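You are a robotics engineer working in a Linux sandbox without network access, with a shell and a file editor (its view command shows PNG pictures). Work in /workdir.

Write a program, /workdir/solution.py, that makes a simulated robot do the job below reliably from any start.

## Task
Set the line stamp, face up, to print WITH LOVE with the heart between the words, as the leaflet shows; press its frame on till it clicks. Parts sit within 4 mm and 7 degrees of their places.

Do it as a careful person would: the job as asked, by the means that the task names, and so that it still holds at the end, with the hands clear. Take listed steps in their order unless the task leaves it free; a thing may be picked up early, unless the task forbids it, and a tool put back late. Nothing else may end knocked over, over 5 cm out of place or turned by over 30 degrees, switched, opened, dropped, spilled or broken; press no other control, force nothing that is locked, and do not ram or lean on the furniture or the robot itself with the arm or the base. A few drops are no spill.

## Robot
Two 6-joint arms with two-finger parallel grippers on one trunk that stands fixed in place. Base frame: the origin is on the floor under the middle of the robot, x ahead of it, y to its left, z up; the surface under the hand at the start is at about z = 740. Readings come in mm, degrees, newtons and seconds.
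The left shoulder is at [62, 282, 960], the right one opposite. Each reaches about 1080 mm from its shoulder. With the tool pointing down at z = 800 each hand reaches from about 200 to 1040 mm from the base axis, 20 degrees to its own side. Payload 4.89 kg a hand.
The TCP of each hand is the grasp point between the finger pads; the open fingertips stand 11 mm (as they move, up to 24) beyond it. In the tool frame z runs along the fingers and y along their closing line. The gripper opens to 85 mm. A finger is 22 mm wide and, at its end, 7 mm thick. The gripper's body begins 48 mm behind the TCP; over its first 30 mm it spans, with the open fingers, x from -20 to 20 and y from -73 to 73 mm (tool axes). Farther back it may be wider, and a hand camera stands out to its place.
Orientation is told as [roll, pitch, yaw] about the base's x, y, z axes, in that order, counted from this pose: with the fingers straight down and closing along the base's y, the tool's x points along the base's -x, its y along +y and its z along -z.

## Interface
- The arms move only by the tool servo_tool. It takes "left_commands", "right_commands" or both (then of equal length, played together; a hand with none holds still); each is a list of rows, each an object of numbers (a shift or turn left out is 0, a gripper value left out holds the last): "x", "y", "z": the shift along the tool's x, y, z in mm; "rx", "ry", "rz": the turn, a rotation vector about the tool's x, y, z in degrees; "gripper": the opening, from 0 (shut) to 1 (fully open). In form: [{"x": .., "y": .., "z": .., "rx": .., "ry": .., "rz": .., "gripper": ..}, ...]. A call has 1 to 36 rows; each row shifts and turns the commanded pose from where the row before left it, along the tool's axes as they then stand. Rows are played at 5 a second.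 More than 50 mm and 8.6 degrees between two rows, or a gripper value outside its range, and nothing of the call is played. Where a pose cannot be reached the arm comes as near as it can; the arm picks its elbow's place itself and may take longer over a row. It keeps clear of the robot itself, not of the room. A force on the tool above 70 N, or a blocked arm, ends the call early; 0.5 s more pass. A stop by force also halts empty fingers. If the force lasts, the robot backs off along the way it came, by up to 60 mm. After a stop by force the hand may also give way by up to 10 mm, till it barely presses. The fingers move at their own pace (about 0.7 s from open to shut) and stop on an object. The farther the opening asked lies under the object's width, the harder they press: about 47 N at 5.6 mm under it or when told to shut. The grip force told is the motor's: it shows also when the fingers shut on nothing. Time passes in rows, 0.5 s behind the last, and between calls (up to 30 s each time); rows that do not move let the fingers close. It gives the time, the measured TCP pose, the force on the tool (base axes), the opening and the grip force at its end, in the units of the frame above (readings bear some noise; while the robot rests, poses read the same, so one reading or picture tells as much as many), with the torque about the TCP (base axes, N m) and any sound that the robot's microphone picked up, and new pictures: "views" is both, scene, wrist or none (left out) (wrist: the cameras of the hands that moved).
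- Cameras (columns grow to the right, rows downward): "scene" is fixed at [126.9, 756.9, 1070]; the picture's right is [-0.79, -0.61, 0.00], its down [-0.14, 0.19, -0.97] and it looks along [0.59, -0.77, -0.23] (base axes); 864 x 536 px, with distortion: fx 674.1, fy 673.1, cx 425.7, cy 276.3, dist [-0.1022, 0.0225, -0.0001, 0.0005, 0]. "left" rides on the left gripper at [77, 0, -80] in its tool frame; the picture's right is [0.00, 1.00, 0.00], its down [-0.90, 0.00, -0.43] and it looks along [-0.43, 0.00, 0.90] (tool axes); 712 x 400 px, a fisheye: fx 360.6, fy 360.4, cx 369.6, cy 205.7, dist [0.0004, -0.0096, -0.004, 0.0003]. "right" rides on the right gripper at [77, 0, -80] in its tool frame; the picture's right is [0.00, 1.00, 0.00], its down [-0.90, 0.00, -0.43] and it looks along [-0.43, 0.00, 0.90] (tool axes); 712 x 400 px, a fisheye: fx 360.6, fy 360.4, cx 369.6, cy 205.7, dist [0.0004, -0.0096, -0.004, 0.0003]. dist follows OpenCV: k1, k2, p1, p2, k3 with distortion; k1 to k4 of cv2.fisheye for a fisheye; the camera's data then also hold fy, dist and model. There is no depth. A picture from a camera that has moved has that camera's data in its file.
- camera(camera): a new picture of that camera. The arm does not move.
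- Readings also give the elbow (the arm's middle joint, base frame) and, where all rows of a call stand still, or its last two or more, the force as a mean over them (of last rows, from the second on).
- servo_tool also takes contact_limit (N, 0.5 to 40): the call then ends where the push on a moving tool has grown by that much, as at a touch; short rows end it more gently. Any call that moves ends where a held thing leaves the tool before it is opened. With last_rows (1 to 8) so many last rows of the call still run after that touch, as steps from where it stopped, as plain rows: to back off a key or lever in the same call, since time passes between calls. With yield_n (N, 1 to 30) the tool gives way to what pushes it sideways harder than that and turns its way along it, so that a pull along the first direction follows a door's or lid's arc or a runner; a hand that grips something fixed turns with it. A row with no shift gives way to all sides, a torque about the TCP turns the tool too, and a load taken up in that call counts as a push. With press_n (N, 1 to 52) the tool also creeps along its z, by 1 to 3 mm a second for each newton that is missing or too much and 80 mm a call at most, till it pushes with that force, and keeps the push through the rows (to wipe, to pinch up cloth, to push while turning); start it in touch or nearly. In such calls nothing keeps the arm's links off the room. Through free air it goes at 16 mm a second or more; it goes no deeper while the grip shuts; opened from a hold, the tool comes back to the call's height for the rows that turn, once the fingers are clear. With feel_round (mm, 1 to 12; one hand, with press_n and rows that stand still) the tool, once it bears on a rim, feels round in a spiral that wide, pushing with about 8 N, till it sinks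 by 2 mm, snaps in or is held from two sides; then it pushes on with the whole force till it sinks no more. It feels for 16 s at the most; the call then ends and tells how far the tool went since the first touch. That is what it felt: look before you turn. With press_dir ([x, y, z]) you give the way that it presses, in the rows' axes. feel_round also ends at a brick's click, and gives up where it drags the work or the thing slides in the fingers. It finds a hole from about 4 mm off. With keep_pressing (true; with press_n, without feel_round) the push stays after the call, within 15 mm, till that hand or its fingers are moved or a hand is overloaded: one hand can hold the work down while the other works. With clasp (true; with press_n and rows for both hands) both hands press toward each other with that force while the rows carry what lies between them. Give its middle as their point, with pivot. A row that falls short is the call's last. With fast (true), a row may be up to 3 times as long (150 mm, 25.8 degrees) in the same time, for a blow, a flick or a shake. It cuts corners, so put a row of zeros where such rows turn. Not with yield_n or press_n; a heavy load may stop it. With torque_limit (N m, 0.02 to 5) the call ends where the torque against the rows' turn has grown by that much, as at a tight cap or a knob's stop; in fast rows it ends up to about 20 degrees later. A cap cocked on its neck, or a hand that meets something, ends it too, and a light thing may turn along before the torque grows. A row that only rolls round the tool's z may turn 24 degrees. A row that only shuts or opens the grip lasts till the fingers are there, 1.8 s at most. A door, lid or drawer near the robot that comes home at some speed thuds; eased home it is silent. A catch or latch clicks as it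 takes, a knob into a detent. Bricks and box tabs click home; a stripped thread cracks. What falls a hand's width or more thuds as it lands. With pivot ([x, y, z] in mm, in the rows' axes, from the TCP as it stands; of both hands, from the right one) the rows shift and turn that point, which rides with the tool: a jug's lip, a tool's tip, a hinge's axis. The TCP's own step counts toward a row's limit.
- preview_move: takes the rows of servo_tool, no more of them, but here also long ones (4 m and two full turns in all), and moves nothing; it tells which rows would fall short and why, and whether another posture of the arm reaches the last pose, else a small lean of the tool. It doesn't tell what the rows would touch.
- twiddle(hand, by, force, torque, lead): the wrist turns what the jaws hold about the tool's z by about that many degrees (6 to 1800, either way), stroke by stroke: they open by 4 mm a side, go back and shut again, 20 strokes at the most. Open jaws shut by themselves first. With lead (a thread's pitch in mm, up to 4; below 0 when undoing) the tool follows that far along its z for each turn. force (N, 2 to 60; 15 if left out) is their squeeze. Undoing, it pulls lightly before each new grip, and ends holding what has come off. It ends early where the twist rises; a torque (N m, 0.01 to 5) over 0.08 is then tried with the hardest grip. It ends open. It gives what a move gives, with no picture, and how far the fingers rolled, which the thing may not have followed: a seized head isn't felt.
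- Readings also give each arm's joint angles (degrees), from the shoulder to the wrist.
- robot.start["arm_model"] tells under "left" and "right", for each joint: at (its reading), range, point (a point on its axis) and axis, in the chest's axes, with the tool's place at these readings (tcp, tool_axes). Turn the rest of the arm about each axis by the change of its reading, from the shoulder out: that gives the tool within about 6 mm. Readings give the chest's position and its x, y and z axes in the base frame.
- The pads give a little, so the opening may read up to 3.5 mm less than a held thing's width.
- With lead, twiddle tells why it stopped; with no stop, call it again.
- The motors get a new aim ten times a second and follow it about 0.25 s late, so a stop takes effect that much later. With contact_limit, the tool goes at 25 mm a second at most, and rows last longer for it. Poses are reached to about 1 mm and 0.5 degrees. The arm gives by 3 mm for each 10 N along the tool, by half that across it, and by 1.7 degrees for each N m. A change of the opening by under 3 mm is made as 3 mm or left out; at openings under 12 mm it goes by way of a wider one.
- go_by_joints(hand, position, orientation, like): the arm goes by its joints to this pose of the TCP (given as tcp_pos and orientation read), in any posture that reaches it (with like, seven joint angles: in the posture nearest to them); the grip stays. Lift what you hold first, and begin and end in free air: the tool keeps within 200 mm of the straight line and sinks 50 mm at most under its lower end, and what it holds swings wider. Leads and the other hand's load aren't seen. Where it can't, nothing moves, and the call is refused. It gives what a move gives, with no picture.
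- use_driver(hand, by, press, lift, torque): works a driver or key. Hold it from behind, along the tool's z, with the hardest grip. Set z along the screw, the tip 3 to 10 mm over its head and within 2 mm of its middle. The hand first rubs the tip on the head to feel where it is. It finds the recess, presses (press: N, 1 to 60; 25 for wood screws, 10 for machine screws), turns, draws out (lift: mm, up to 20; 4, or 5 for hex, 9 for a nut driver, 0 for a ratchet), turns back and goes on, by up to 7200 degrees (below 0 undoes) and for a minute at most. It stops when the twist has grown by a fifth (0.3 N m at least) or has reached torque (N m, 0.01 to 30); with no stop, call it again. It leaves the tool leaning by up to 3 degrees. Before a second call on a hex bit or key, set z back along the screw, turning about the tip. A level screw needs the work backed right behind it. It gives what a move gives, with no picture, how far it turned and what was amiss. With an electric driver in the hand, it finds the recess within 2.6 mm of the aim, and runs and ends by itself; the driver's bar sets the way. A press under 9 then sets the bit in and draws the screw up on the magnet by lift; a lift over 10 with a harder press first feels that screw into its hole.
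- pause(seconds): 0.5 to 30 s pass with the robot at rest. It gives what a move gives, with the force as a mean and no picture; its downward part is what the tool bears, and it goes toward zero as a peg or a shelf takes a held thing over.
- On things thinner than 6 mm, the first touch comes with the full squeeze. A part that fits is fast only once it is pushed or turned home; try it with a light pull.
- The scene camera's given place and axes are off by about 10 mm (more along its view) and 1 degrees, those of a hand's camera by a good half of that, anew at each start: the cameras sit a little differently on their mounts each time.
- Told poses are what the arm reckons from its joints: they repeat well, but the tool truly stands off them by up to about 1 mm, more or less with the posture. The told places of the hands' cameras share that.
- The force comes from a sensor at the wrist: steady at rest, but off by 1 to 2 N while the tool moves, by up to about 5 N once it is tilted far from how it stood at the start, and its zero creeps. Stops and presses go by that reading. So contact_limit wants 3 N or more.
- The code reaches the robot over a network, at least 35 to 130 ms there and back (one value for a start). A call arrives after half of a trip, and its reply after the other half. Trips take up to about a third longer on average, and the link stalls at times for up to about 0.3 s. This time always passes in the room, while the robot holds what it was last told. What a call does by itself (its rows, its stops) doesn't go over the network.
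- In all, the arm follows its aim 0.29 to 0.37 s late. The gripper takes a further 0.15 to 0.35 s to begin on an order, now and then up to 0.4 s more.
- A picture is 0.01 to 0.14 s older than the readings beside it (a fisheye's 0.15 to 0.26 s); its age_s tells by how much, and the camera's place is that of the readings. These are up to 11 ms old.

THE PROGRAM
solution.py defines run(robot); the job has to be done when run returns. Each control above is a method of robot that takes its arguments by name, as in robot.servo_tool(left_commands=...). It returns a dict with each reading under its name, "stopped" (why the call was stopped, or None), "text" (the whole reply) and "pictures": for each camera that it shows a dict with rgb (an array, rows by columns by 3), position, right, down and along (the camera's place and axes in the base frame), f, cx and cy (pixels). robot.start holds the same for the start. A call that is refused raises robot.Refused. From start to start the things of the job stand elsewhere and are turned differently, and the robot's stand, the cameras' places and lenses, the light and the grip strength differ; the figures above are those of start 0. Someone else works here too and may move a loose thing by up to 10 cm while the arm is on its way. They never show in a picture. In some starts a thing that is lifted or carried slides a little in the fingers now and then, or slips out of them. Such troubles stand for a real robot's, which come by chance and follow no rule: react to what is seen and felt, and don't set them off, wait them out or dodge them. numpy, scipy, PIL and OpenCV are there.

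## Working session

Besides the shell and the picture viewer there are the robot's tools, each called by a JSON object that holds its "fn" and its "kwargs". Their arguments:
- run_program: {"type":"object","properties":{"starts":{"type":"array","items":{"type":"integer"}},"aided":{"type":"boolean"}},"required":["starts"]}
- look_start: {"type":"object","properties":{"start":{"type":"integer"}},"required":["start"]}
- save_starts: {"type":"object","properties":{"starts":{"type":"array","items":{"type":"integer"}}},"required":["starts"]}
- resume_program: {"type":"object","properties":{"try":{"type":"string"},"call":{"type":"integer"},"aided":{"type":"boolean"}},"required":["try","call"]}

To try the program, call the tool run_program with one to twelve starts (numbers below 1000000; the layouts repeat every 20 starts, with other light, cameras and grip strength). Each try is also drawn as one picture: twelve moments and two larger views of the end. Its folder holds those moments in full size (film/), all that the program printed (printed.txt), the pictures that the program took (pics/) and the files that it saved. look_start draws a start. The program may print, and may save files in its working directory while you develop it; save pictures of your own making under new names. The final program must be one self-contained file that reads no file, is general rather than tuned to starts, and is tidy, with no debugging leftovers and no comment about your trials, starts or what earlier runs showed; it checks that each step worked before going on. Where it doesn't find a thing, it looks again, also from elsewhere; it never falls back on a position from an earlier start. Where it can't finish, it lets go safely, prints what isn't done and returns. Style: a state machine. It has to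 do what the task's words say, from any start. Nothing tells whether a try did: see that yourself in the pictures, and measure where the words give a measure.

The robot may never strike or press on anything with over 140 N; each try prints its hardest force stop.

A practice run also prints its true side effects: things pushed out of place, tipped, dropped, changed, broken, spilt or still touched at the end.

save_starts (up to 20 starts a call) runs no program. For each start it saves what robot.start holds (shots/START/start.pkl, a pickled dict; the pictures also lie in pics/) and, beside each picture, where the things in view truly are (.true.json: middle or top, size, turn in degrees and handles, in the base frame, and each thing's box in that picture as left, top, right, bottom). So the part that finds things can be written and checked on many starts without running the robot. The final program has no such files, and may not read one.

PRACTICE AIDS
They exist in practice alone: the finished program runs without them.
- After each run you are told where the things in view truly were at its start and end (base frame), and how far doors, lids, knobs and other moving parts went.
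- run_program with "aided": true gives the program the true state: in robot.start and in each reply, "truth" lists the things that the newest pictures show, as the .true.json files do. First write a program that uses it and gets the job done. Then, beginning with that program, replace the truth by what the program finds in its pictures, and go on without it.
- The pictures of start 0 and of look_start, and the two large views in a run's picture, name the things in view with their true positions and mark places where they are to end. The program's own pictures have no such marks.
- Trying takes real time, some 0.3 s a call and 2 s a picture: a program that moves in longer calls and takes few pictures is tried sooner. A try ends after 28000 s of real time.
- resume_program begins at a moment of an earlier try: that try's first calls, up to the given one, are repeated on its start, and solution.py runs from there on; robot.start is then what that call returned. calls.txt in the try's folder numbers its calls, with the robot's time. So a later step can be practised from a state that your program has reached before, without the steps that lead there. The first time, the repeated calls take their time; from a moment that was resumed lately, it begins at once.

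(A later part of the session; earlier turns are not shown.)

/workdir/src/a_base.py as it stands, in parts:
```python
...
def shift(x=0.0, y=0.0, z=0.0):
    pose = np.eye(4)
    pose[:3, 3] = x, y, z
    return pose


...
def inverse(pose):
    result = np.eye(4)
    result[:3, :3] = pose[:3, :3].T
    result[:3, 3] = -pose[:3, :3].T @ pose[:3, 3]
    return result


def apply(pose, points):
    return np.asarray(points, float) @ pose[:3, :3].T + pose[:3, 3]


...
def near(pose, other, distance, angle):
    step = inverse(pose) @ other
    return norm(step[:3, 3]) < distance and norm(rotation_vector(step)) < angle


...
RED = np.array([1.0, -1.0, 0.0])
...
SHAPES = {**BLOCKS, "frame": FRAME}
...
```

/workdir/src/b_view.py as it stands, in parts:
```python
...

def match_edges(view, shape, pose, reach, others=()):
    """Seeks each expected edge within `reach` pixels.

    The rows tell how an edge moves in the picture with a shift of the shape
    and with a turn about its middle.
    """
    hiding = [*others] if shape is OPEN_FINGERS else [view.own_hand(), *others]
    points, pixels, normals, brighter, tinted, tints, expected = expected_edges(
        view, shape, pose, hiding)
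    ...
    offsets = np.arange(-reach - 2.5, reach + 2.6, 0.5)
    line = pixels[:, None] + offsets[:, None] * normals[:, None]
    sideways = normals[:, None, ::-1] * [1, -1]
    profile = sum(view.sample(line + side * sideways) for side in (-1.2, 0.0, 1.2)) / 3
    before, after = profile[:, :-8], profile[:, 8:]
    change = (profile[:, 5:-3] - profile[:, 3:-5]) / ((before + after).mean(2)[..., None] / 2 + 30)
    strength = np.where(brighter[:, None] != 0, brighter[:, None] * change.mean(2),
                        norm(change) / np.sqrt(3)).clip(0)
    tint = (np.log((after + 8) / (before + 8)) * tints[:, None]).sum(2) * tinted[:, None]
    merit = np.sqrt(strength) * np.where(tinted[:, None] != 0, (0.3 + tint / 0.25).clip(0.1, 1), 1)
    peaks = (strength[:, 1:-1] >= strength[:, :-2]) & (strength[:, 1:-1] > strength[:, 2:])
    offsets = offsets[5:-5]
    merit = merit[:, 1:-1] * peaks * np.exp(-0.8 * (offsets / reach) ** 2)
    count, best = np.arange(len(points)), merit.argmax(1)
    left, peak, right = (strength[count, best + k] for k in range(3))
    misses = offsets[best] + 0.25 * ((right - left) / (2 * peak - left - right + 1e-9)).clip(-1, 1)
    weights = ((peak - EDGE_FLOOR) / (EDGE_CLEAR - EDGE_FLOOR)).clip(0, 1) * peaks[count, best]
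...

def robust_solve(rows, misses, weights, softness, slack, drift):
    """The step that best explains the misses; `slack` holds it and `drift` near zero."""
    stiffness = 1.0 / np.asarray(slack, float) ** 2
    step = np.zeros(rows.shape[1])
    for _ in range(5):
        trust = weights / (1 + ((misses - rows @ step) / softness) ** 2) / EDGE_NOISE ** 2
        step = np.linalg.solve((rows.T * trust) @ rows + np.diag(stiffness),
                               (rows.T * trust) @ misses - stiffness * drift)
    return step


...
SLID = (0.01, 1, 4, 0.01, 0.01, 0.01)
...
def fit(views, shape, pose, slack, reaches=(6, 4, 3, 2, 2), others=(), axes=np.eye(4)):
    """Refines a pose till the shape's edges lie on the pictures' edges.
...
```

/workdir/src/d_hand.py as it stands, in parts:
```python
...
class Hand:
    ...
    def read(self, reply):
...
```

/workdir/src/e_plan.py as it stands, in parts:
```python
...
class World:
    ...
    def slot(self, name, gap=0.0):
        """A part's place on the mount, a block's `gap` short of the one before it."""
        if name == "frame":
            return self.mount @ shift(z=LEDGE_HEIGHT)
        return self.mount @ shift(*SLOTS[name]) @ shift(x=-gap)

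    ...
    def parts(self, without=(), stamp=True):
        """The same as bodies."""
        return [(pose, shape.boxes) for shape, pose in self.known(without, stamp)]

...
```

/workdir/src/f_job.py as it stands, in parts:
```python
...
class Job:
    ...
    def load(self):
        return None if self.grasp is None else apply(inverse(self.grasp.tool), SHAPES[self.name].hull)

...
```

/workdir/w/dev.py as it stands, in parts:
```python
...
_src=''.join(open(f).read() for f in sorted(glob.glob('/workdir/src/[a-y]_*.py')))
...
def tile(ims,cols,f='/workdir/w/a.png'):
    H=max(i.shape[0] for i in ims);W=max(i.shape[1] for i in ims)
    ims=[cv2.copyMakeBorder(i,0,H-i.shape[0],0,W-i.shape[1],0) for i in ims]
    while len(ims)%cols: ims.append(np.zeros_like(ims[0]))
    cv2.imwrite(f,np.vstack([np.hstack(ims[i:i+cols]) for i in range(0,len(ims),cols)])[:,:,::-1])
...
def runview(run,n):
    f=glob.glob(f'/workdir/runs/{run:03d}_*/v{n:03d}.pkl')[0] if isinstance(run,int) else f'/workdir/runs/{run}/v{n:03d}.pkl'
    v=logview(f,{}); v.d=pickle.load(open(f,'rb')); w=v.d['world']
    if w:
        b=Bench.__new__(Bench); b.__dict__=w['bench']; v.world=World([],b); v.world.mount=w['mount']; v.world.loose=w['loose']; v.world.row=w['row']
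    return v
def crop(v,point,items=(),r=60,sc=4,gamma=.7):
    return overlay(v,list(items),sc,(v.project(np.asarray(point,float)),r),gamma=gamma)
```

```bash
cd /workdir && sed -n 412,500p runs/023_start15/log.txt | cut -c1-200; echo ...; sed -n 600,700p runs/023_start15/log.txt | cut -c1-200
```

```text
   fit mount 0.56/274 [578.3 -71.2 740.   63.4   0. ] moved [ 0.75 -0.48 -0.    0.   -0.   -0.11]
   fit V 0.58/132 [ 555.1 -118.   755.    63.9    0. ] moved [-0.32 -0.28 -0.   -0.   -0.    0.52]
CHOOSE V t=446 cpu=49
DEVISE V t=446 cpu=49
APPROACH E t=446 cpu=49
   mv l 11 [614.8 288.3 817.9] err [-0.97  0.37 -1.29  0.2  -0.1   0.12] op 28.8 sq 0 F [-0.1 -0.7 -0.6]   
   view 58 left
   fit E 0.72/179 [619.6 288.4 745.7   7.9   0. ] moved [ 0.7  -0.27 -0.   -0.   -0.   -0.53]
PICK E t=451 cpu=50
   mv l 1 [614.8 287.9 808.5] err [-0.21  0.2   0.11 -0.3   0.1   0.09] op 28.8 sq 0 F [-0.3 -0.2 -0.3]   
   mv l 7 [614.9 287.8 782.3] err [-0.29  0.09 -0.69  0.1  -0.1   0.09] op 28.8 sq 0 F [-0.3 -0.6 -0.4] 7.0  
   mv l 0 [614.4 287.4 782.3] err  op 19.3 sq 26 F [-0.2 -0.6  0.3]   
   mv l 4 [614.1 287.5 824.1] err [ 0.28  0.14  0.2   0.   -0.   -0.  ] op 19.3 sq 26 F [-0.4  0.1 -0.8]   
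INSPECT E t=458 cpu=50
   view 59 left
   fit E 0.72/131 [619.3 288.1 787.3   7.8   0.1] moved [ 0.   -0.   -0.11 -0.    0.    0.  ]
CARRY E t=459 cpu=50
   mv l 22 [ 546.1 -139.8  823.4] err [-0.71 -1.97  0.29  0.2   0.11 -0.19] op 19.3 sq 26 F [-0.2 -0.2 -0.3]   
   view 60 left
   fit E 0.44/121 [ 548.3 -135.1  786.7   63.6    0.2] moved [-0.    0.12  0.04 -0.    0.    0.  ]
   fit E 0.28/122 [ 551.5 -128.7  787.9   63.7   19.9] moved [  3.36   0.13  -0.63  -0.   -10.    -0.  ]
   fit mount 0.63/168 [578.4 -71.3 740.   63.4   0. ] moved [-0.06 -0.25 -0.    0.   -0.   -0.01]
LOWER E t=466 cpu=51
   mv l 2 [ 544.2 -139.7  819.4] err [0.07 0.02 0.26 0.   0.   0.  ] op 18.7 sq 26 F [-0.4  0.   0.2] 5.0  
   mv l 5 [ 544.2 -139.5  806.8] err [-0.11  0.11 -0.14  0.    0.    0.  ] op 18.7 sq 26 F [-0.4 -0.3 -0.3] 5.0  
   view 61 left
   fit E 0.30/121 [ 546.4 -134.9  770.3   63.6    0.2] moved [-0.   -0.02  0.08 -0.    0.    0.  ]
   fit E 0.35/134 [ 544.5 -138.2  769.3   63.6   10.1] moved [-7.78  0.28 -0.78  0.   20.    0.  ]
WITHDRAW E t=470 cpu=52
   mv l 5 [ 544.3 -139.4  823.9] err [-0.18 -0.14 -0.24 -0.5  -0.2  -0.  ] op 18.7 sq 26 F [-0.7 -0.4 -0.2]   
INSPECT E t=473 cpu=52
   view 62 left
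   fit E 0.46/120 [ 546.6 -134.6  787.3   63.6    0.2] moved [-0.   -0.11 -0.06 -0.    0.    0.  ]
   fit E 0.28/122 [ 549.8 -128.2  788.4   63.5   20.1] moved [  3.34  -0.07  -0.74  -0.   -10.    -0.  ]
CARRY E t=474 cpu=52
   mv l 1 [ 544.4 -139.4  824. ] err [-0.36 -0.02 -0.29  0.2   0.11 -0.19] op 18.7 sq 26 F [-0.5 -0.4  0.1]   
   view 63 left
   fit E 0.46/121 [ 546.6 -134.7  787.3   63.6    0.2] moved [-0.    0.13  0.04 -0.    0.    0.  ]
   fit E 0.26/122 [ 549.8 -128.4  788.4   63.7   19.9] moved [  3.36   0.13  -0.66  -0.   -10.    -0.  ]
   fit mount 0.62/160 [578.1 -70.9 740.   63.7   0. ] moved [ 0.24  0.52 -0.    0.   -0.    0.27]
LOWER E t=477 cpu=53
   mv l 2 [ 544.2 -139.5  819.5] err [ 0.13 -0.05  0.18  0.    0.    0.  ] op 18.7 sq 26 F [ 0.4 -0.4  0.1] 5.0  
   mv l 5 [ 544.3 -139.7  806.7] err [ 0.27 -0.23 -0.02  0.    0.    0.  ] op 18.7 sq 26 F [-0.4 -0.7  0.2] 5.0  
   view 64 left
   fit E 0.28/120 [ 546.7 -135.1  770.2   63.6    0.2] moved [-0.   -0.16  0.06 -0.    0.    0.  ]
   fit E 0.24/126 [ 545.  -138.5  769.2   63.6   10.1] moved [-7.79 -0.12 -0.79  0.   20.    0.  ]
WITHDRAW E t=482 cpu=54
   mv l 5 [ 544.1 -139.5  823. ] err [-0.09  0.27  0.68  0.    0.    0.  ] op 18.7 sq 26 F [ 0.1 -0.4 -0.5]   
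INSPECT E t=484 cpu=54
   view 65 left
   fit E 0.44/121 [ 546.5 -134.9  786.3   63.6    0.2] moved [-0.   -0.09 -0.    0.    0.    0.  ]
   fit E 0.25/131 [ 549.3 -128.4  790.3   63.7   19.9] moved [  3.85   0.24   2.16  -0.   -10.    -0.  ]
CARRY E t=485 cpu=55
   mv l 2 [ 544.  -139.5  823.6] err [ 0.15  0.18  0.07 -0.2  -0.09  0.08] op 18.7 sq 25 F [-0.5 -0.4 -0.3]   
   view 66 left
   fit E 0.44/120 [ 546.3 -134.8  786.9   63.6    0.2] moved [-0.   -0.01  0.02 -0.    0.    0.  ]
   fit E 0.25/126 [ 544.6 -138.2  785.9   63.6    9.9] moved [-7.81 -0.04 -0.9   0.   20.    0.  ]
   fit mount 0.54/163 [578.5 -71.3 740.   63.3   0. ] moved [-0.23 -0.56 -0.   -0.   -0.   -0.34]
LOWER E t=488 cpu=56
   mv l 2 [ 544.5 -140.   820.4] err [ 0.09 -0.24 -0.76 -0.   -0.   -0.  ] op 18.7 sq 26 F [-0.4 -0.5  0.1] 5.0  
   mv l 5 [ 544.6 -140.2  806.2] err [ 0.23 -0.42  0.44 -0.   -0.    0.  ] op 18.7 sq 26 F [-0.3 -0.4  0. ] 5.0  
   view 67 left
   fit E 0.28/120 [ 547.  -135.4  769.8   63.6    0.2] moved [ 0.   -0.14  0.02 -0.    0.    0.  ]
   fit E 0.26/126 [ 545.4 -138.9  768.6   63.6    9.9] moved [-7.82 -0.21 -1.    0.   20.    0.  ]
WITHDRAW E t=493 cpu=57
   mv l 5 [ 544.6 -140.1  823.1] err [-0.04  0.13  0.54 -0.   -0.    0.  ] op 18.7 sq 26 F [ 0.1 -0.3  0.1]   
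INSPECT E t=496 cpu=57
   view 68 left
   fit E 0.47/120 [ 546.9 -135.4  786.5   63.6    0.2] moved [-0.   -0.05 -0.07  0.    0.    0.  ]
   fit E 0.25/122 [ 550.  -129.   787.6   63.5   20.1] moved [  3.34  -0.    -0.74  -0.   -10.    -0.  ]
CARRY E t=497 cpu=58
   mv l 2 [ 544.2 -139.7  823.5] err [ 0.01 -0.04  0.22  0.3   0.12 -0.26] op 18.7 sq 26 F [ 0.1 -0.3 -0.5]   
   view 69 left
   fit E 0.47/120 [ 546.5 -135.   786.6   63.6    0.2] moved [-0.    0.05  0.05  0.    0.   -0.  ]
   fit E 0.26/122 [ 549.7 -128.6  787.7   63.7   19.9] moved [  3.36   0.04  -0.68  -0.   -10.    -0.  ]
   fit mount 0.68/161 [577.9 -71.1 740.   63.7   0. ] moved [-0.03  0.62 -0.    0.   -0.    0.31]
LOWER E t=500 cpu=59
   mv l 2 [ 544.4 -139.6  820.2] err [-0.12 -0.46 -0.52  0.    0.   -0.  ] op 18.7 sq 26 F [-0.4 -0.3 -0.2] 5.0  
   mv l 5 [ 544.1 -139.6  806.7] err [ 0.02 -0.19 -0.03  0.    0.    0.  ] op 18.7 sq 26 F [-0.3 -0.3 -0.1] 5.0  
   view 70 left
   fit E 0.29/120 [ 546.5 -135.   770.3   63.6    0.2] moved [-0.   -0.06  0.09 -0.    0.    0.  ]
   fit E 0.28/126 [ 544.9 -138.5  769.3   63.6   10.1] moved [-7.79 -0.14 -0.8   0.   20.    0.  ]
WITHDRAW E t=505 cpu=60
   mv l 5 [ 543.9 -139.5  823.4] err [-0.    0.22  0.27  0.1   0.    0.  ] op 18.7 sq 26 F [-0.3  0.   0. ]   
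INSPECT E t=507 cpu=60
   view 71 left
   fit E 0.41/120 [ 546.3 -134.9  787.    63.6    0.2] moved [-0.   -0.01 -0.01 -0.    0.    0.  ]
   fit E 0.25/122 [ 549.4 -128.5  788.1   63.7   19.9] moved [  3.35   0.    -0.71  -0.   -10.    -0.  ]
CARRY E t=508 cpu=61
...
   fit E 0.29/120 [ 546.3 -134.5  770.8   63.6    0.2] moved [-0.    0.01  0.1  -0.    0.    0.  ]
   fit E 0.32/127 [ 544.7 -138.1  769.8   63.6   10.1] moved [-7.8  -0.16 -0.77  0.   20.    0.  ]
WITHDRAW E t=573 cpu=77
   mv l 5 [ 544.3 -139.5  823.8] err [ 0.14 -0.63 -0.09  0.    0.    0.  ] op 18.7 sq 26 F [-0.2 -0.2 -0.6]   
INSPECT E t=576 cpu=77
   view 89 left
   fit E 0.44/121 [ 546.7 -134.9  787.1   63.6    0.2] moved [-0.    0.12  0.01 -0.    0.   -0.  ]
   fit E 0.25/122 [ 549.7 -128.5  788.2   63.7   19.9] moved [  3.36   0.22  -0.7   -0.   -10.    -0.  ]
CARRY E t=577 cpu=78
   mv l 1 [ 544.3 -139.5  823.7] err [-0.09  0.23 -0.02 -0.3  -0.08  0.27] op 18.7 sq 25 F [ 0.  -0.4 -0.1]   
   view 90 left
   fit E 0.46/120 [ 546.8 -134.7  787.1   63.1    0.2] moved [-0.   -0.13 -0.01  0.    0.   -0.  ]
   fit E 0.25/122 [ 549.9 -128.4  788.2   63.    20.1] moved [  3.35  -0.06  -0.72  -0.   -10.    -0.  ]
   fit mount 0.60/168 [578.2 -70.9 740.   63.6   0. ] moved [ 0.09  0.62 -0.    0.   -0.    0.2 ]
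LOWER E t=580 cpu=79
   mv l 2 [ 544.4 -139.8  819.2] err [ 0.17 -0.39  0.48 -0.   -0.   -0.  ] op 18.7 sq 25 F [-0.4 -0.4 -0.3] 5.0  
   mv l 5 [ 544.  -139.1  807. ] err [-0.27  0.29 -0.31 -0.1  -0.   -0.  ] op 18.7 sq 26 F [-0.2 -0.1 -0.2] 5.0  
   view 91 left
   fit E 0.30/120 [ 546.3 -134.3  770.4   63.1    0.2] moved [ 0.    0.02  0.   -0.    0.    0.  ]
   fit E 0.34/126 [ 544.6 -137.8  769.4   63.1    9.9] moved [-7.82  0.02 -0.87  0.   20.    0.  ]
   fit mount 0.62/123 [578.1 -70.9 740.   63.7   0. ] moved [-0.02  0.07 -0.    0.   -0.    0.08]
INSERT E t=585 cpu=80
   mv l 5 [ 545.5 -136.3  806.1] err [ 0.85  0.22  0.58 -0.   -0.    0.  ] op 18.7 sq 26 F [-0.5 -0.4 -0.3] 5.0  
   mv l 1 [ 545.4 -136.3  806. ] err [-0.5   0.21 -0.32 -0.   -0.   -0.  ] op 18.7 sq 26 F [-0.5 -0.3 -0.2] 5.0  
   mv l 1 [ 546.  -137.2  804.7] err [ 0.01 -0.78 -0.02 -0.   -0.   -0.  ] op 18.7 sq 26 F [-1.2  0.2  0.1] 5.0  
   mv l 1 [ 546.1 -137.2  803.8] err [-0.3  -0.4  -0.12 -0.   -0.    0.  ] op 18.7 sq 26 F [-0.8  0.3 -0.1] 5.0  
   mv l 1 [ 545.3 -137.7  802.6] err [ 0.53  0.14  0.08 -0.   -0.    0.  ] op 18.7 sq 26 F [-0.8 -0.1 -0.3] 5.0  
   mv l 15 [ 544.7 -137.1  791.4] err [-0.28  0.82 -3.72 -0.   -0.   -0.  ] op 18.7 sq 26 F [ 0.1 -0.1  0.4] 4 stopped in row 15 (left hand): the force on the tool changed by as muc 
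SEAT E t=595 cpu=80
   mv l 0 [ 544.6 -137.1  791.4] err  op 28.8 sq 0 F [ 0.   0.  -0.3]   
   mv l 3 [ 544.6 -137.5  826. ] err [ 0.24 -0.06  0.4  -0.   -0.   -0.  ] op 28.8 sq 0 F [-0.7 -0.2 -0.6]   
CHECK_BLOCK E t=598 cpu=80
   mv l 1 [ 535.5 -155.4  826.5] err [ 0.08  0.02 -0.57 -0.   -0.    0.  ] op 28.8 sq 0 F [-0.4 -0.1  0.2]   
   view 92 left
   fit stamp 0.54/632 [578.  -71.2 740.   63.3   0. ] moved [-0.29  0.    0.    0.   -0.   -0.35]
   fit E 0.38/145 [ 546.4 -133.3  755.    63.8    0. ] moved [-1.83  0.28  0.    0.    0.    0.49]
IDENTIFY E t=600 cpu=81
   mv l 8 [ 600.  -130.   853.8] err [-0.23  0.01 -0.25 -0.2   0.   -0.1 ] op 28.8 sq 0 F [-0.5 -0.2 -0.3]   
   view 93 left
   read [('E', 0.8, 0), ('E', 0.78, 11), ('E', 0.69, 10), ('E', 0.69, 0), ('E', 0.34, 5)] [ 546.5 -133.   754.7   63.1    0. ]
IDENTIFY E t=605 cpu=83
PUZZLE E t=605 cpu=83
CHOOSE E t=605 cpu=83
DEVISE E t=605 cpu=83
APPROACH E t=605 cpu=83
   mv l 8 [ 544.9 -137.4  825.1] err [-0.34 -0.53  0.51  0.2  -0.2  -0.04] op 28.8 sq 0 F [-0.2 -0.4 -0.1]   
   view 94 left
   fit E 0.45/154 [ 546.8 -133.2  754.7   63.5    0. ] moved [-0.01 -0.32  0.   -0.    0.    0.44]
PICK E t=610 cpu=83
   mv l 1 [ 544.3 -138.2  818. ] err [ 0.64  0.01 -0.39 -0.1   0.2  -0.11] op 28.8 sq 0 F [-0.2 -0.1  0.5]   
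   mv l 7 [ 544.7 -137.5  790.6] err [-0.17 -0.04  0.01  0.    0.2  -0.11] op 28.8 sq 0 F [-0.2 -0.7 -0.1] 7.0  
   mv l 0 [ 544.6 -137.5  790.6] err  op 18.7 sq 26 F [-0.4 -0.7  0. ]   
   mv l 3 [ 544.6 -137.4  823.9] err [-0.09  0.04 -0.3   0.   -0.    0.  ] op 18.7 sq 25 F [-0.4 -0.1 -0.2]   
INSPECT E t=617 cpu=83
   view 95 left
   fit E 0.41/120 [ 546.8 -132.9  788.4   63.6    0.2] moved [-0.    0.1   0.58 -0.    0.   -0.  ]
   fit E 0.28/120 [ 548.3 -129.8  790.3   63.6   10. ] moved [ 0.23  0.12  1.32  0.    0.   -0.  ]
CARRY E t=618 cpu=84
   mv l 1 [ 544.6 -138.9  822.8] err [-0.29 -0.49 -0.51 -0.    0.42  0.21] op 18.7 sq 25 F [-0.3 -0.1 -0.5]   
   view 96 left
   fit E 0.48/120 [ 546.7 -134.8  787.4   63.1    0.4] moved [-0.   -0.08 -0.05  0.    0.   -0.  ]
   fit E 0.29/125 [ 545.  -138.   786.2   63.1   10.4] moved [-7.37 -0.06 -1.15  0.   20.   -0.  ]
   fit mount 0.61/158 [578.3 -71.3 740.   63.3   0. ] moved [ 0.04 -0.37 -0.   -0.   -0.   -0.05]
LOWER E t=621 cpu=85
   mv l 2 [ 544.5 -138.8  818. ] err [-0.03 -0.14  0.37 -0.    0.   -0.  ] op 18.7 sq 26 F [-0.7 -0.6 -0.1] 5.0  
   mv l 5 [ 544.4 -138.7  805.4] err [-0.07 -0.01 -0.03 -0.    0.   -0.  ] op 18.7 sq 26 F [-0.2 -0.1  0.1] 5.0  
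   view 97 left
   fit E 0.27/120 [ 546.5 -134.6  770.3   63.1    0.4] moved [-0.    0.    0.15  0.    0.   -0.  ]
   fit E 0.36/125 [ 544.9 -137.8  769.    63.1   10.4] moved [-7.37 -0.07 -1.07 -0.   20.   -0.  ]
WITHDRAW E t=626 cpu=86
   mv l 5 [ 544.5 -138.8  821.9] err [ 0.04 -0.13  0.48 -0.    0.   -0.  ] op 18.7 sq 26 F [-0.8 -0.6 -0.4]   
INSPECT E t=629 cpu=86
   view 98 left
   fit E 0.44/120 [ 546.5 -134.6  786.6   63.1    0.4] moved [-0.    0.08  0.07 -0.    0.   -0.  ]
   fit E 0.25/125 [ 544.8 -137.8  785.3   63.1   10.4] moved [-7.38  0.12 -1.1   0.   20.   -0.  ]
CARRY E t=630 cpu=87
WIND_UP E t=630 cpu=87
PUT_DOWN E t=630 cpu=87
   mv l 10 [483.8  -5.3 811.5] err [ 0.9   0.23 -0.5  -0.1  -0.1   0.1 ] op 18.7 sq 26 F [-0.7 -0.7 -0.2]   
   mv l 11 [485.2  -5.2 779.8] err [-0.56  0.38  0.2  -0.   -0.    0.  ] op 18.7 sq 26 F [-0.2 -0.4 -0.1] 5.0  
   mv l 9 [485.4  -5.5 775.7] err [-0.78  0.09 -4.7  -0.   -0.    0.  ] op 18.7 sq 26 F [-0.5 -0.7  0.8] 4 stopped in row 7 (left hand): the force on the tool changed by as much 
   mv l 0 [485.4  -5.5 775.7] err  op 28.8 sq 0 F [-0.5 -0.4 -0.2]   
   mv l 3 [484.6  -4.9 810.4] err [ 0.62  0.66  0.3  -0.   -0.    0.  ] op 28.8 sq 0 F [-0.4 -0.2  0. ]   
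   mv l 18 [ 429.5  599.  1021.4] err [ 0.5 -1.  -1.4  0.2  0.1  0.1] op 28.8 sq 0 F [ 0.  -0.8 -0.2]   
```

```bash
cd /workdir && cat w/dev.py w/held.py; cat w/sum.py
```

```text
import pickle,glob,sys,time,json
import numpy as np, cv2
np.set_printoptions(precision=2,suppress=True,linewidth=200)
_src=''.join(open(f).read() for f in sorted(glob.glob('/workdir/src/[a-y]_*.py')))
exec(compile(_src,'sol','exec'),globals())
DOWN0=np.diag([-1.,1,-1,1])
def tp(pos,ori):
    T=np.eye(4); T[:3,:3]=Rotation.from_euler('xyz',ori,degrees=True).as_matrix(); T[:3,3]=pos; return T@DOWN0
CAM0=np.eye(4); CAM0[:3,3]=[76.9,0,-80]; _a=np.radians(25.5); CAM0[:3,:3]=np.array([[0,1,0],[-np.cos(_a),0,-np.sin(_a)],[-np.sin(_a),0,np.cos(_a)]]).T
class FH:
    def __init__(s): s.camera=CAM0.copy(); s.opening=85.
def camT(p):
    T=np.eye(4); R=np.array([p['right'],p['down'],p['along']],float).T; u,_,vt=np.linalg.svd(R); T[:3,:3]=u@vt; T[:3,3]=p['position']; return T
def oldview(f,hand,h='left',src='tcp'):
    p,tr,rd=pickle.load(open(f,'rb'))
    hand.pose=tp(rd[h+'_tcp_pos'],rd[h+'_orientation']) if src=='tcp' else camT(p)@inverse(CAM0)
    if src=='mix': hand.pose[:3,3]=rd[h+'_tcp_pos']
    hand.opening=rd[h+'_opening']
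    v=View(p,hand); v.rgb=p['rgb']; return v,tr
def tpose(t):
    return level([t['centre'][0],t['centre'][1],t['foot_top_z'][0]],t['yaw'])
def overlay(v,items,sc=3,crop=None,others=(),gamma=.7):
    im=cv2.resize((255*(v.image/255.)**gamma).astype(np.uint8),None,fx=sc,fy=sc,interpolation=cv2.INTER_CUBIC)
    for shape,pose in items:
        hid=[] if shape is OPEN_FINGERS else [v.own_hand()]+[(p,s.boxes) for s,p in items if s is not shape and s is not OPEN_FINGERS]
        pts,px,n,br,ti,_,w=expected_edges(v,shape,pose,hid)
        for p,b,t in zip(px,br,ti):
            cv2.circle(im,tuple(np.int32(((p+.5)*sc-.5)*8)),8,(0,0,255) if t!=0 else (0,255,0) if b!=0 else (255,0,255),-1,cv2.LINE_AA,3)
    if crop is not None:
        c=np.int32(crop[0]*sc); r=int(crop[1]*sc); im=cv2.copyMakeBorder(im,2000,2000,2000,2000,0)[c[1]-r+2000:c[1]+r+2000,c[0]-r+2000:c[0]+r+2000]
    return np.ascontiguousarray(im)
def tile(ims,cols,f='/workdir/w/a.png'):
    H=max(i.shape[0] for i in ims);W=max(i.shape[1] for i in ims)
    ims=[cv2.copyMakeBorder(i,0,H-i.shape[0],0,W-i.shape[1],0) for i in ims]
    while len(ims)%cols: ims.append(np.zeros_like(ims[0]))
    cv2.imwrite(f,np.vstack([np.hstack(ims[i:i+cols]) for i in range(0,len(ims),cols)])[:,:,::-1])
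def joint(hand,groups,reaches,fingers=(),slack=(10,10,10,1,1,1)):
    """groups: list of [shape,pose,views,slack]"""
    n=6+6*len(groups); drift=np.zeros(n)
    for reach in reaches:
        R=[];M=[];W=[]
        for gi,g in list(enumerate(groups))+[(-1,[OPEN_FINGERS,None,fingers])]:
            for v in g[2]:
                pose=v.tool if gi<0 else g[1]
                m=match_edges(v,g[0],pose,reach)
                rows=np.zeros((len(m.rows),n))
                if gi>=0: rows[:,6+6*gi:12+6*gi]=m.rows
                arm=apply(pose,g[0].middle)-v.eye; C=v.camera[:3,:3]
                rows[:,:3]=-m.rows[:,:3]@C; rows[:,3:6]=-(m.rows[:,3:]+np.radians(np.cross(arm,m.rows[:,:3])))@C
                R.append(rows);M.append(m.misses);W.append(m.weights)
        R,M,W=map(np.concatenate,(R,M,W))
        st=robust_solve(R,M,W,reach/3,np.r_[slack,np.concatenate([g[3] for g in groups]) if groups else []],drift); drift+=st
        hand.camera=hand.camera@shift(*st[:3])@turn(*st[3:6])
        for gi,g in enumerate(groups): g[1]=nudged(g[0],g[1],st[6+6*gi:12+6*gi])
    d=inverse(CAM0)@hand.camera
    r=M-R@st
    print('cam',d[:3,3],rotation_vector(d),'rms',np.sqrt((W*np.minimum(r*r,1)).sum()/W.sum()).round(4))
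def edge_report(items,sym=(1,1,0)):
    """items: (shape,pose,view,key fn); solves the offset of each edge class"""
    acc={}
    for shape,pose,v,keyf in items:
        hid=[] if shape is OPEN_FINGERS else [v.own_hand()]
        pts=expected_edges(v,shape,pose,hid)[0]; m=match_edges(v,shape,pose,2)
        if not len(pts): continue
        L=apply(inverse(pose),pts); S=m.rows[:,:3]@pose[:3,:3]
        for l,s,mi,w in zip(L,S,m.misses,m.weights):
            d=norm(shape.points-l); k=d.argmin()
            if d[k]>.01: continue
            ax=int(shape.tangents[k].argmax()); sg=np.where(np.array(sym)>0,np.sign(l),1)
            key=keyf(ax,(l*sg).round(1)); 
            acc.setdefault(key,[]).append((np.delete(s*sg,ax),mi,w))
    for k in sorted(acc):
        A=np.array([a[0] for a in acc[k]]);b=np.array([a[1] for a in acc[k]]);w=np.array([a[2] for a in acc[k]])
        if w.sum()<8: continue
        x=robust_solve(A,b,w,.7,[1,1],np.zeros(2)); C=np.linalg.inv((A.T*w)@A+np.eye(2))
        print(k,'n',len(b),'w %.2f'%w.mean(),'off',x,'sd',np.sqrt(np.diag(C))*.5)
kf=lambda ax,l:('xyz'[ax],)+tuple(float(q) for q in np.delete(l,ax))
def logview(f,hands):
    d=pickle.load(open(f,'rb')); p=dict(d['picture']); p['rgb']=cv2.imdecode(p['rgb'],1)
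    if d['name'] not in hands:
        h=hands[d['name']]=FH(); h.name=d['name']; h.camera=d['camera'].copy(); h.mat_colour=d['mat']
    h=hands[d['name']]; h.pose=d['pose']; h.opening=d['opening']
    v=View(p,h); v.rgb=p['rgb']; return v
def survey(s):
    d=f'/workdir/runs/{"007" if s<10 else "008"}_start{s}'; H={}
    vs=[logview(f,H) for f in sorted(glob.glob(d+'/v*.pkl'))]
    for h in H.values(): h.mat_colour=mat_colour([v for v in vs if v.hand is h])
    T=pickle.load(open(d+'/truth.pkl','rb'))
    return vs,T,H

def survey2(s):
    import os
    vs,T,H=survey(s); f=f'/workdir/w/cam{s}.pkl'
    if not os.path.exists(f):
        for h in H.values():
            own=[v for v in vs if v.hand is h]; centre_camera(own); fit_camera(own,[],(4,3,2,2))
        pickle.dump({k:h.camera for k,h in H.items()},open(f,'wb'))
    for k,c in pickle.load(open(f,'rb')).items(): H[k].camera=c
    return vs,T,H
NAMES={'stamp frame':'frame','heart type block':'heart',**{f'letter {n.lower()} type block':n for n in 'WITHLOVE'}}
class FakeRobot:
    def __init__(s,n): s.start=pickle.load(open(f'/workdir/shots/{n}/start.pkl','rb'))
def fake_world(s):
    import os
    vs,T,H=survey2(s); f=f'/workdir/w/bench{s}.pkl'
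    if not os.path.exists(f): pickle.dump(Bench(vs).__dict__,open(f,'wb'))
    b=Bench.__new__(Bench); b.__dict__=pickle.load(open(f,'rb'))
    r=FakeRobot(s); hands=[Hand(r,'left'),Hand(r,'right')]
    m=tpose(T['stamp mount']); m=m if m[0,0]>0 else m@turn(z=180)
    w=World(hands,b); w.mount=m; w.loose={NAMES[k]:tpose(t) for k,t in T.items() if k in NAMES}
    return w,T
def runview(run,n):
    f=glob.glob(f'/workdir/runs/{run:03d}_*/v{n:03d}.pkl')[0] if isinstance(run,int) else f'/workdir/runs/{run}/v{n:03d}.pkl'
    v=logview(f,{}); v.d=pickle.load(open(f,'rb')); w=v.d['world']
    if w:
        b=Bench.__new__(Bench); b.__dict__=w['bench']; v.world=World([],b); v.world.mount=w['mount']; v.world.loose=w['loose']; v.world.row=w['row']
    return v
def crop(v,point,items=(),r=60,sc=4,gamma=.7):
    return overlay(v,list(items),sc,(v.project(np.asarray(point,float)),r),gamma=gamma)
exec(open('w/dev.py').read())
INV={v:k for k,v in NAMES.items()}
import re
for d in sys.argv[1:]:
  for f in sorted(glob.glob(f'runs/{d}/v*.pkl')):
    D=pickle.load(open(f,'rb'))
    if D['state']=='inspect' and D['grasp']:
        n=int(f[-7:-4]); P=pickle.load(open(f[:-7]+'%03d.pkl'%(n-1),'rb'))
        if P['state']!='carry': continue
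        nm=D['part']; t=D['truth'].get(INV[nm]); 
        print(d,n-1,nm,'before',inverse(P['grasp'][0])[:3,3],'after',inverse(D['grasp'][0])[:3,3],rotation_vector(DOWN@inverse(D['grasp'][0])).round(0),'true',apply(inverse(D['pose']),t['centre']),t.get('tilt'))
import sys,glob,re
for a in sys.argv[1:]:
  for d in sorted(glob.glob(f'/workdir/runs/{int(a):03d}_*')):
    L=open(d+'/log.txt').read().split('\n')
    st=[l.split() for l in L if l[:1].isupper()]
    s=' '.join(x[0].lower() for x in st)
    out=[];i=0
    normal='choose devise approach pick inspect carry lower insert seat check_block'.split()
    names=[x[0].lower() for x in st]
    while i<len(st):
        if names[i:i+10]==normal: out.append('['+st[i+2][1]+']'); i+=10; continue
        j=i
        while j<len(st) and names[j]==names[i]: j+=1
        out.append(names[i]+(':'+st[i][1] if names[i] in('approach','recover') else '')+(f'*{j-i}' if j-i>1 else '')); i=j
    ev=[l.split()[-1] for l in L if re.search(r'(snap|click|thud|crack)\s*$',l)]
    print(d.split('/')[-1],st[-1][2],st[-1][3],' '.join(out),ev)
```

```bash
cd /workdir && cat > w/t30.py <<'E'
exec(open('w/dev.py').read())
run=sys.argv[1]; ims=[]
for n in map(int,sys.argv[2:]):
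    v=runview(run,n); d=v.d
    name=d['part']
    pose=v.tool@inverse(d['grasp'][0]) if d['grasp'] else v.world.slot(name)
    c=apply(pose,SHAPES[name].middle)
    ims+= [crop(v,c,[],70,4),crop(v,c,[(SHAPES[name],pose)],70,4)]
tile(ims[0::2]+ims[1::2],len(ims)//2)
E
python w/t30.py 023_start15 59 60 61
```

```text
(no output)
```

View /workdir/w/a.png

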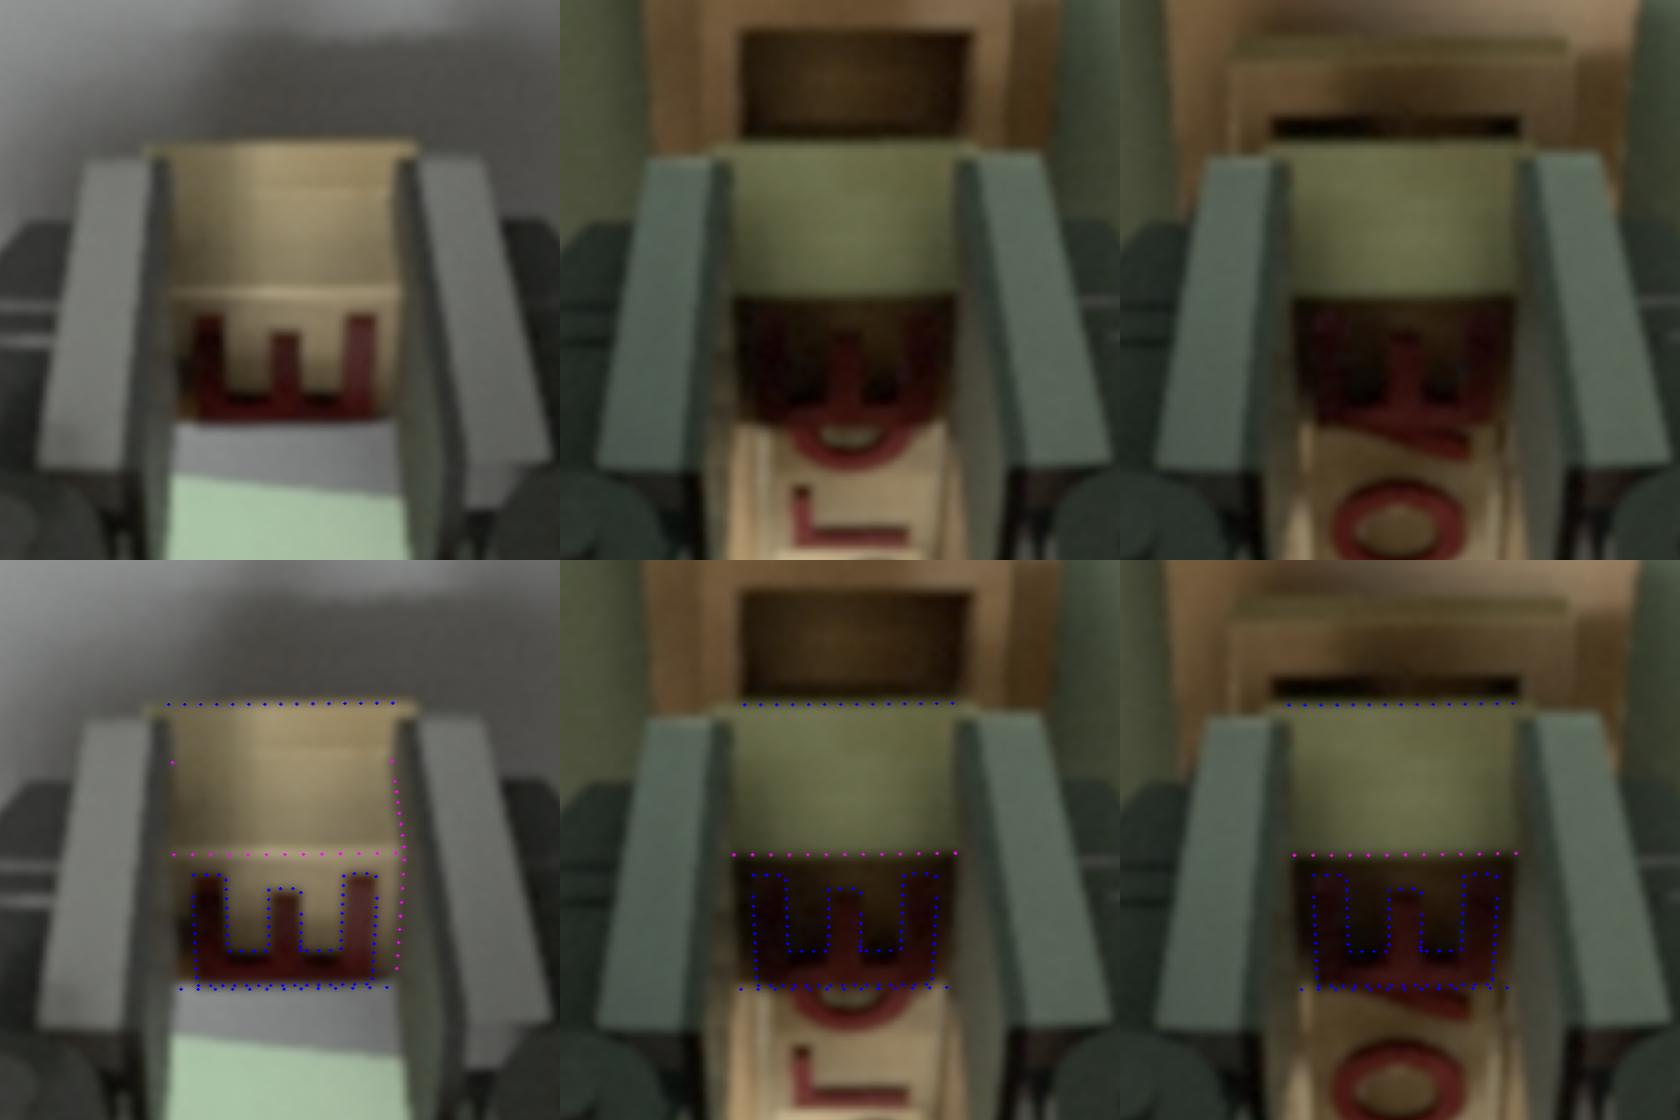

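```bash
cd /workdir && cat > w/t31.py <<'E'
exec(open('w/dev.py').read())
import os
# index of logged views by state
idx=[]
for d in sorted(glob.glob('runs/0[12][0-9]_*')):
    if int(d[5:8])<18: continue
    for f in sorted(glob.glob(d+'/v*.pkl')):
        D=pickle.load(open(f,'rb'))
        idx.append((d[5:],int(f[-7:-4]),D['state'],D['part'],D['grasp'] is not None))
pickle.dump(idx,open('w/idx.pkl','wb'))
print(Counter(i[2] for i in idx))
E
python w/t31.py
cat > w/t32.py <<'E'
exec(open('w/dev.py').read())
idx=pickle.load(open('w/idx.pkl','rb'))
src=_src[_src.index('def match_edges'):_src.index('def robust_solve')]
old='''    tint = (np.log'''
VAR={'old':src,
 'green':src.replace(old,'''    g=(tints==RED).all(1)[:,None]
    strength=np.where(g,change[...,1].clip(0),strength)
'''+old),
 'max':src.replace(old,'''    g=(tints==RED).all(1)[:,None]
    strength=np.where(g,np.maximum(strength,-change@RED),strength)
'''+old),
 'mix':src.replace(old,'''    g=(tints==RED).all(1)[:,None]
    strength=np.where(g,(change@[-0.5,1.5,0]).clip(0),strength)
'''+old),
}
res={k:[] for k in VAR}; keys=[]
for run,n,state,part,held in idx:
    if state!='lower' or part=='frame': continue
    v=runview(run,n); d=v.d; pose=v.tool@inverse(d['grasp'][0]); keys.append((run,n,part))
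    for k,s in VAR.items():
        exec(s,globals())
        f=fit([v],SHAPES[part],pose,SLID,(4,3,2,2),v.world.parts(),v.tool)
        pads=v.tool@shift(z=15)
        o=fit([v],SHAPES[part],pads@shift(z=6)@inverse(pads)@pose,SLID,(4,3,2,2),v.world.parts(),v.tool)
        res[k].append((f.score,(inverse(v.tool)@f.pose-inverse(v.tool)@pose)[2,3],o.score if not near(o.pose,f.pose,2,2) else 0))
for k in VAR:
    a=np.array(res[k]); print(k,np.percentile(a[:,0],[0,2,5,10,25,50,90]),'dz',np.percentile(a[:,1],[1,10,50,90,99]),'wrong',np.percentile(a[:,2],[50,90,99]))
for i in np.argsort(np.array(res['old'])[:,0])[:30]: print(keys[i],*[np.array(res[k][i]) for k in VAR])
E
time python w/t32.py
```

```text
Counter({'survey': 512, 'identify': 475, 'inspect': 321, 'approach': 306, 'carry': 209, 'lower': 206, 'check_block': 174, 'puzzle': 85, 'check_row': 24, 'press': 17, 'finish': 17})
old [0.15 0.28 0.29 0.33 0.4  0.48 0.59] dz [-0.35 -0.14 -0.01  0.09  0.25] wrong [0.18 0.26 0.41]
green [0.15 0.33 0.34 0.36 0.43 0.51 0.61] dz [-0.37 -0.15 -0.02  0.08  0.22] wrong [0.2  0.28 0.43]
max [0.2  0.41 0.43 0.46 0.5  0.55 0.64] dz [-0.38 -0.14 -0.04  0.07  0.35] wrong [0.22 0.31 0.46]
mix [0.16 0.39 0.4  0.42 0.47 0.54 0.63] dz [-0.4  -0.17 -0.04  0.06  0.23] wrong [0.21 0.3  0.44]
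('020_start12', 41, 'heart') [ 0.15 -0.25  0.44] [ 0.15 -0.29  0.48] [0.2  1.07 0.51] [0.16 0.3  0.53]
('022_start4', 29, 'W') [ 0.24 -1.51  0.51] [ 0.24 -1.54  0.53] [ 0.24 -1.55  0.55] [ 0.24 -1.56  0.53]
('023_start15', 97, 'E') [ 0.27 -0.15  0.18] [ 0.31 -0.16  0.2 ] [ 0.41 -0.13  0.22] [ 0.38 -0.17  0.23]
('023_start15', 79, 'E') [ 0.27 -0.08  0.19] [ 0.34 -0.07  0.23] [ 0.46 -0.11  0.29] [ 0.43 -0.09  0.28]
('023_start15', 64, 'E') [ 0.28 -0.06  0.17] [ 0.34 -0.08  0.21] [ 0.46 -0.07  0.25] [ 0.42 -0.07  0.26]
('023_start15', 67, 'E') [ 0.28 -0.02  0.2 ] [ 0.35 -0.04  0.25] [ 0.47 -0.04  0.31] [ 0.45 -0.08  0.32]
('023_start15', 82, 'E') [ 0.28 -0.01  0.18] [ 0.33 -0.01  0.22] [ 0.46 -0.04  0.25] [ 0.4  -0.04  0.28]
('023_start15', 73, 'E') [ 0.28 -0.01  0.18] [ 0.33 -0.01  0.21] [ 0.44 -0.03  0.25] [ 0.4  -0.04  0.24]
('023_start15', 76, 'E') [ 0.29 -0.08  0.18] [ 0.33 -0.09  0.21] [ 0.46 -0.09  0.23] [ 0.41 -0.09  0.24]
('023_start15', 85, 'E') [ 0.29 -0.08  0.21] [ 0.35 -0.07  0.23] [ 0.45 -0.11  0.25] [ 0.43 -0.1   0.25]
('023_start15', 70, 'E') [ 0.29 -0.09  0.19] [ 0.34 -0.11  0.21] [ 0.49 -0.14  0.25] [ 0.42 -0.16  0.25]
('023_start15', 88, 'E') [ 0.29 -0.1   0.19] [ 0.37 -0.13  0.22] [ 0.5  -0.14  0.27] [ 0.46 -0.18  0.24]
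('023_start15', 61, 'E') [ 0.3  -0.08  0.18] [ 0.36 -0.1   0.21] [ 0.48 -0.03  0.25] [ 0.46 -0.16  0.25]
('023_start15', 91, 'E') [ 0.3  -0.    0.18] [0.36 0.01 0.21] [ 0.46 -0.04  0.23] [ 0.42 -0.01  0.23]
('019_start7', 84, 'E') [0.3 0.1 0.2] [0.37 0.09 0.25] [0.54 0.07 0.31] [0.48 0.06 0.33]
('018_start1', 35, 'W') [0.31 0.02 0.13] [0.35 0.01 0.15] [ 0.45 -0.09  0.18] [ 0.4  -0.03  0.14]
('020_start9', 64, 'E') [ 0.32 -0.07  0.25] [ 0.36 -0.05  0.27] [ 0.48 -0.22  0.31] [ 0.42 -0.09  0.3 ]
('019_start5', 79, 'E') [ 0.32 -0.15  0.26] [ 0.38 -0.15  0.29] [ 0.53 -0.13  0.3 ] [ 0.47 -0.16  0.34]
('020_start8', 38, 'W') [0.33 0.   0.13] [ 0.35 -0.03  0.15] [ 0.41 -0.14  0.2 ] [ 0.4  -0.1   0.17]
('020_start10', 47, 'H') [ 0.33 -0.19  0.14] [ 0.36 -0.24  0.15] [ 0.52 -0.03  0.19] [ 0.42 -0.34  0.18]
('019_start5', 21, 'W') [ 0.34 -0.01  0.11] [0.32 0.01 0.13] [ 0.36 -0.29  0.17] [ 0.38 -0.06  0.16]
('020_start9', 36, 'H') [0.34 0.02 0.13] [0.4  0.01 0.16] [0.53 0.06 0.22] [0.45 0.05 0.21]
('020_start9', 31, 'T') [ 0.34 -0.09  0.23] [ 0.37 -0.04  0.24] [ 0.44 -0.14  0.31] [ 0.4  -0.03  0.26]
('019_start7', 32, 'W') [0.35 0.   0.09] [ 0.36 -0.02  0.08] [ 0.44 -0.16  0.15] [ 0.39 -0.07  0.15]
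('018_start3', 29, 'W') [ 0.35 -0.02  0.09] [ 0.36 -0.01  0.09] [ 0.49 -0.08  0.19] [0.41 0.   0.1 ]
('018_start3', 107, 'E') [ 0.36 -0.06  0.24] [ 0.38 -0.03  0.26] [ 0.5  -0.1   0.27] [ 0.45 -0.03  0.29]
('019_start7', 45, 'T') [0.36 0.21 0.18] [0.39 0.21 0.19] [0.46 0.2  0.28] [0.41 0.21 0.23]
('020_start11', 21, 'W') [ 0.36 -0.    0.12] [ 0.38 -0.02  0.13] [ 0.45 -0.09  0.2 ] [ 0.43 -0.04  0.16]
('020_start11', 26, 'I') [0.37 0.07 0.24] [0.4  0.1  0.25] [0.43 0.11 0.28] [0.43 0.06 0.25]
('020_start10', 22, 'W') [0.37 0.01 0.11] [0.39 0.   0.11] [ 0.47 -0.11  0.17] [ 0.41 -0.05  0.23]
real	1m7.531s
user	1m7.282s
sys	0m0.132s
```

```bash
cd /workdir && cat w/cases.py | head -60; echo ----; cat w/t24.py; echo ----; cat w/t26.py; python w/t30.py 022_start4 28 29 30
```

```text
import sys; sys.path.insert(0,'/workdir/w')
from dev import *
out=[]
for d in sorted(glob.glob('/workdir/runs/0*')):
    if int(d.split('/')[-1][:3])<18: continue
    for f in sorted(glob.glob(d+'/v*.pkl')):
        D=pickle.load(open(f,'rb'))
        if D['state'] not in('identify','puzzle') or not D['world']: continue
        r,n=d.split('/')[-1],int(f[-7:-4]); v=runview(r,n); best=None
        for k,t in D['truth'].items():
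            nm=NAMES.get(k)
            if nm in (None,'frame') or nm in v.world.row or nm in v.world.loose: continue
            c=np.array(t['centre'],float); loc=apply(inverse(v.tool),c)-v.hand.camera[:3,3]
            e=min(norm(loc-160*turn(y=-s)[:3,2]) for s in(8,22))
            if e<35 and (best is None or e<best[0]): best=(e,nm,t)
        if best:
            e,nm,t=best; h=t['foot_top_z'][1]-t['foot_top_z'][0]
            mount=bool(covers(v.world.mount,OUTSIDE+10,np.array(t['centre'],float)))
            kind='mount' if mount else 'up' if abs(h-24)<=1 and abs(t['centre'][2]-t['foot_top_z'][0]-12)<=0.6 else 'other'
            out.append((r,n,nm,t,kind,D['state']))
pickle.dump(out,open('/workdir/w/cases.pkl','wb'))
from collections import Counter
print(Counter((o[4],o[5]) for o in out)); print(out[0])
----
import sys; sys.path.insert(0,'/workdir/w')
from dev import *
cases=pickle.load(open('/workdir/w/cases.pkl','rb')); kind=sys.argv[1]; step=int(sys.argv[2]); rng=np.random.default_rng(0); bad=0;N=0; T0=time.time(); sc=[]
for r,n,nm,t,k,st in [c for c in cases if c[4]==kind][::step]:
    v=runview(r,n); w=v.world; c=np.array(t['centre'],float); t0=time.time()
    if kind=='up': args=(c+np.r_[rng.normal(0,3,2),2],13,[m for m in ORDER if m not in w.row],UPRIGHT)
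    else: args=(np.r_[c[:2]+rng.uniform(-12,12,2),c[2]+rng.uniform(-6,6)],30,[nm],ON_A_FACE+(ASLANT if len(sys.argv)>3 else []))
    f=read_block([v],w,*args); N+=1
    if not f: print(r,n,nm,'NONE'); bad+=1; continue
    g=f[0]; e=apply(g.pose,[0,0,12])-c; ty=slope(g.pose[:3,2]); dy=wrap(heading(g.pose[:3,0])-t['yaw'])
    ok=g.name==nm and norm(e)<4 and abs(ty-t['tilt'])<8; bad+=not ok; sc.append(g.score)
    if not ok or kind!='up' or g.score<.6: print(r,n,nm,'OK ' if ok else 'BAD',[(q.name,round(float(q.score),2),round(slope(q.pose[:3,2]))) for q in f[:4]],e.round(1),'tilt',t['tilt'],'dyaw %.0f'%dy,'%.1fs'%(time.time()-t0),flush=True)
print('bad',bad,'of',N,'mean score',np.mean(sc),'%.1f s each'%((time.time()-T0)/N))
----
import sys; sys.path.insert(0,'/workdir/w')
from dev import *
cases=pickle.load(open('/workdir/w/cases.pkl','rb')); rng=np.random.default_rng(0); k0=int(sys.argv[1]); cnt=0
for a,b in zip(cases,cases[1:]):
    if not(b[5]=='puzzle' and a[0]==b[0]): continue
    prev=[c for c in cases if c[0]==b[0] and c[1]<b[1] and c[2]==b[2] and c[5]=='identify' and c[3]['centre']==b[3]['centre']]
    if not prev: continue
    cnt+=1
    if cnt%2!=k0: continue
    a=prev[-1]; H={}; va=runview(a[0],a[1]); vb=runview(b[0],b[1]); w=vb.world; t=b[3]; c=np.array(t['centre'],float); nm=b[2]; t0=time.time()
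    names=[m for m in ORDER if m not in w.row and m not in w.loose]
    f=read_block([va],w,w.spot_at(c+rng.uniform(-15,15,3)),35,names,ON_A_FACE+ASLANT)
    if not f: print(a[:3],'NONE'); continue
    s1=f[0]; f=read_block([va,vb],w,apply(s1.pose,BLOCKS[s1.name].middle),10,names,ON_A_FACE+ASLANT)
    if not f: print(a[:3],'NONE2'); continue
    g=f[0]; e=apply(g.pose,[0,0,12])-c; ok=g.name==nm and norm(e)<3 and abs(slope(g.pose[:3,2])-t['tilt'])<5
    print(b[0],b[1],nm,names,b[4],'OK ' if ok else 'BAD','%.2f'%s1.score,[(q.name,round(float(q.score),2),round(slope(q.pose[:3,2]))) for q in f[:1]+[q for q in f if not near(q.pose,g.pose,5,10)][:2]],e.round(1),'tilt',t['tilt'],'%.1fs'%(time.time()-t0),flush=True)
```

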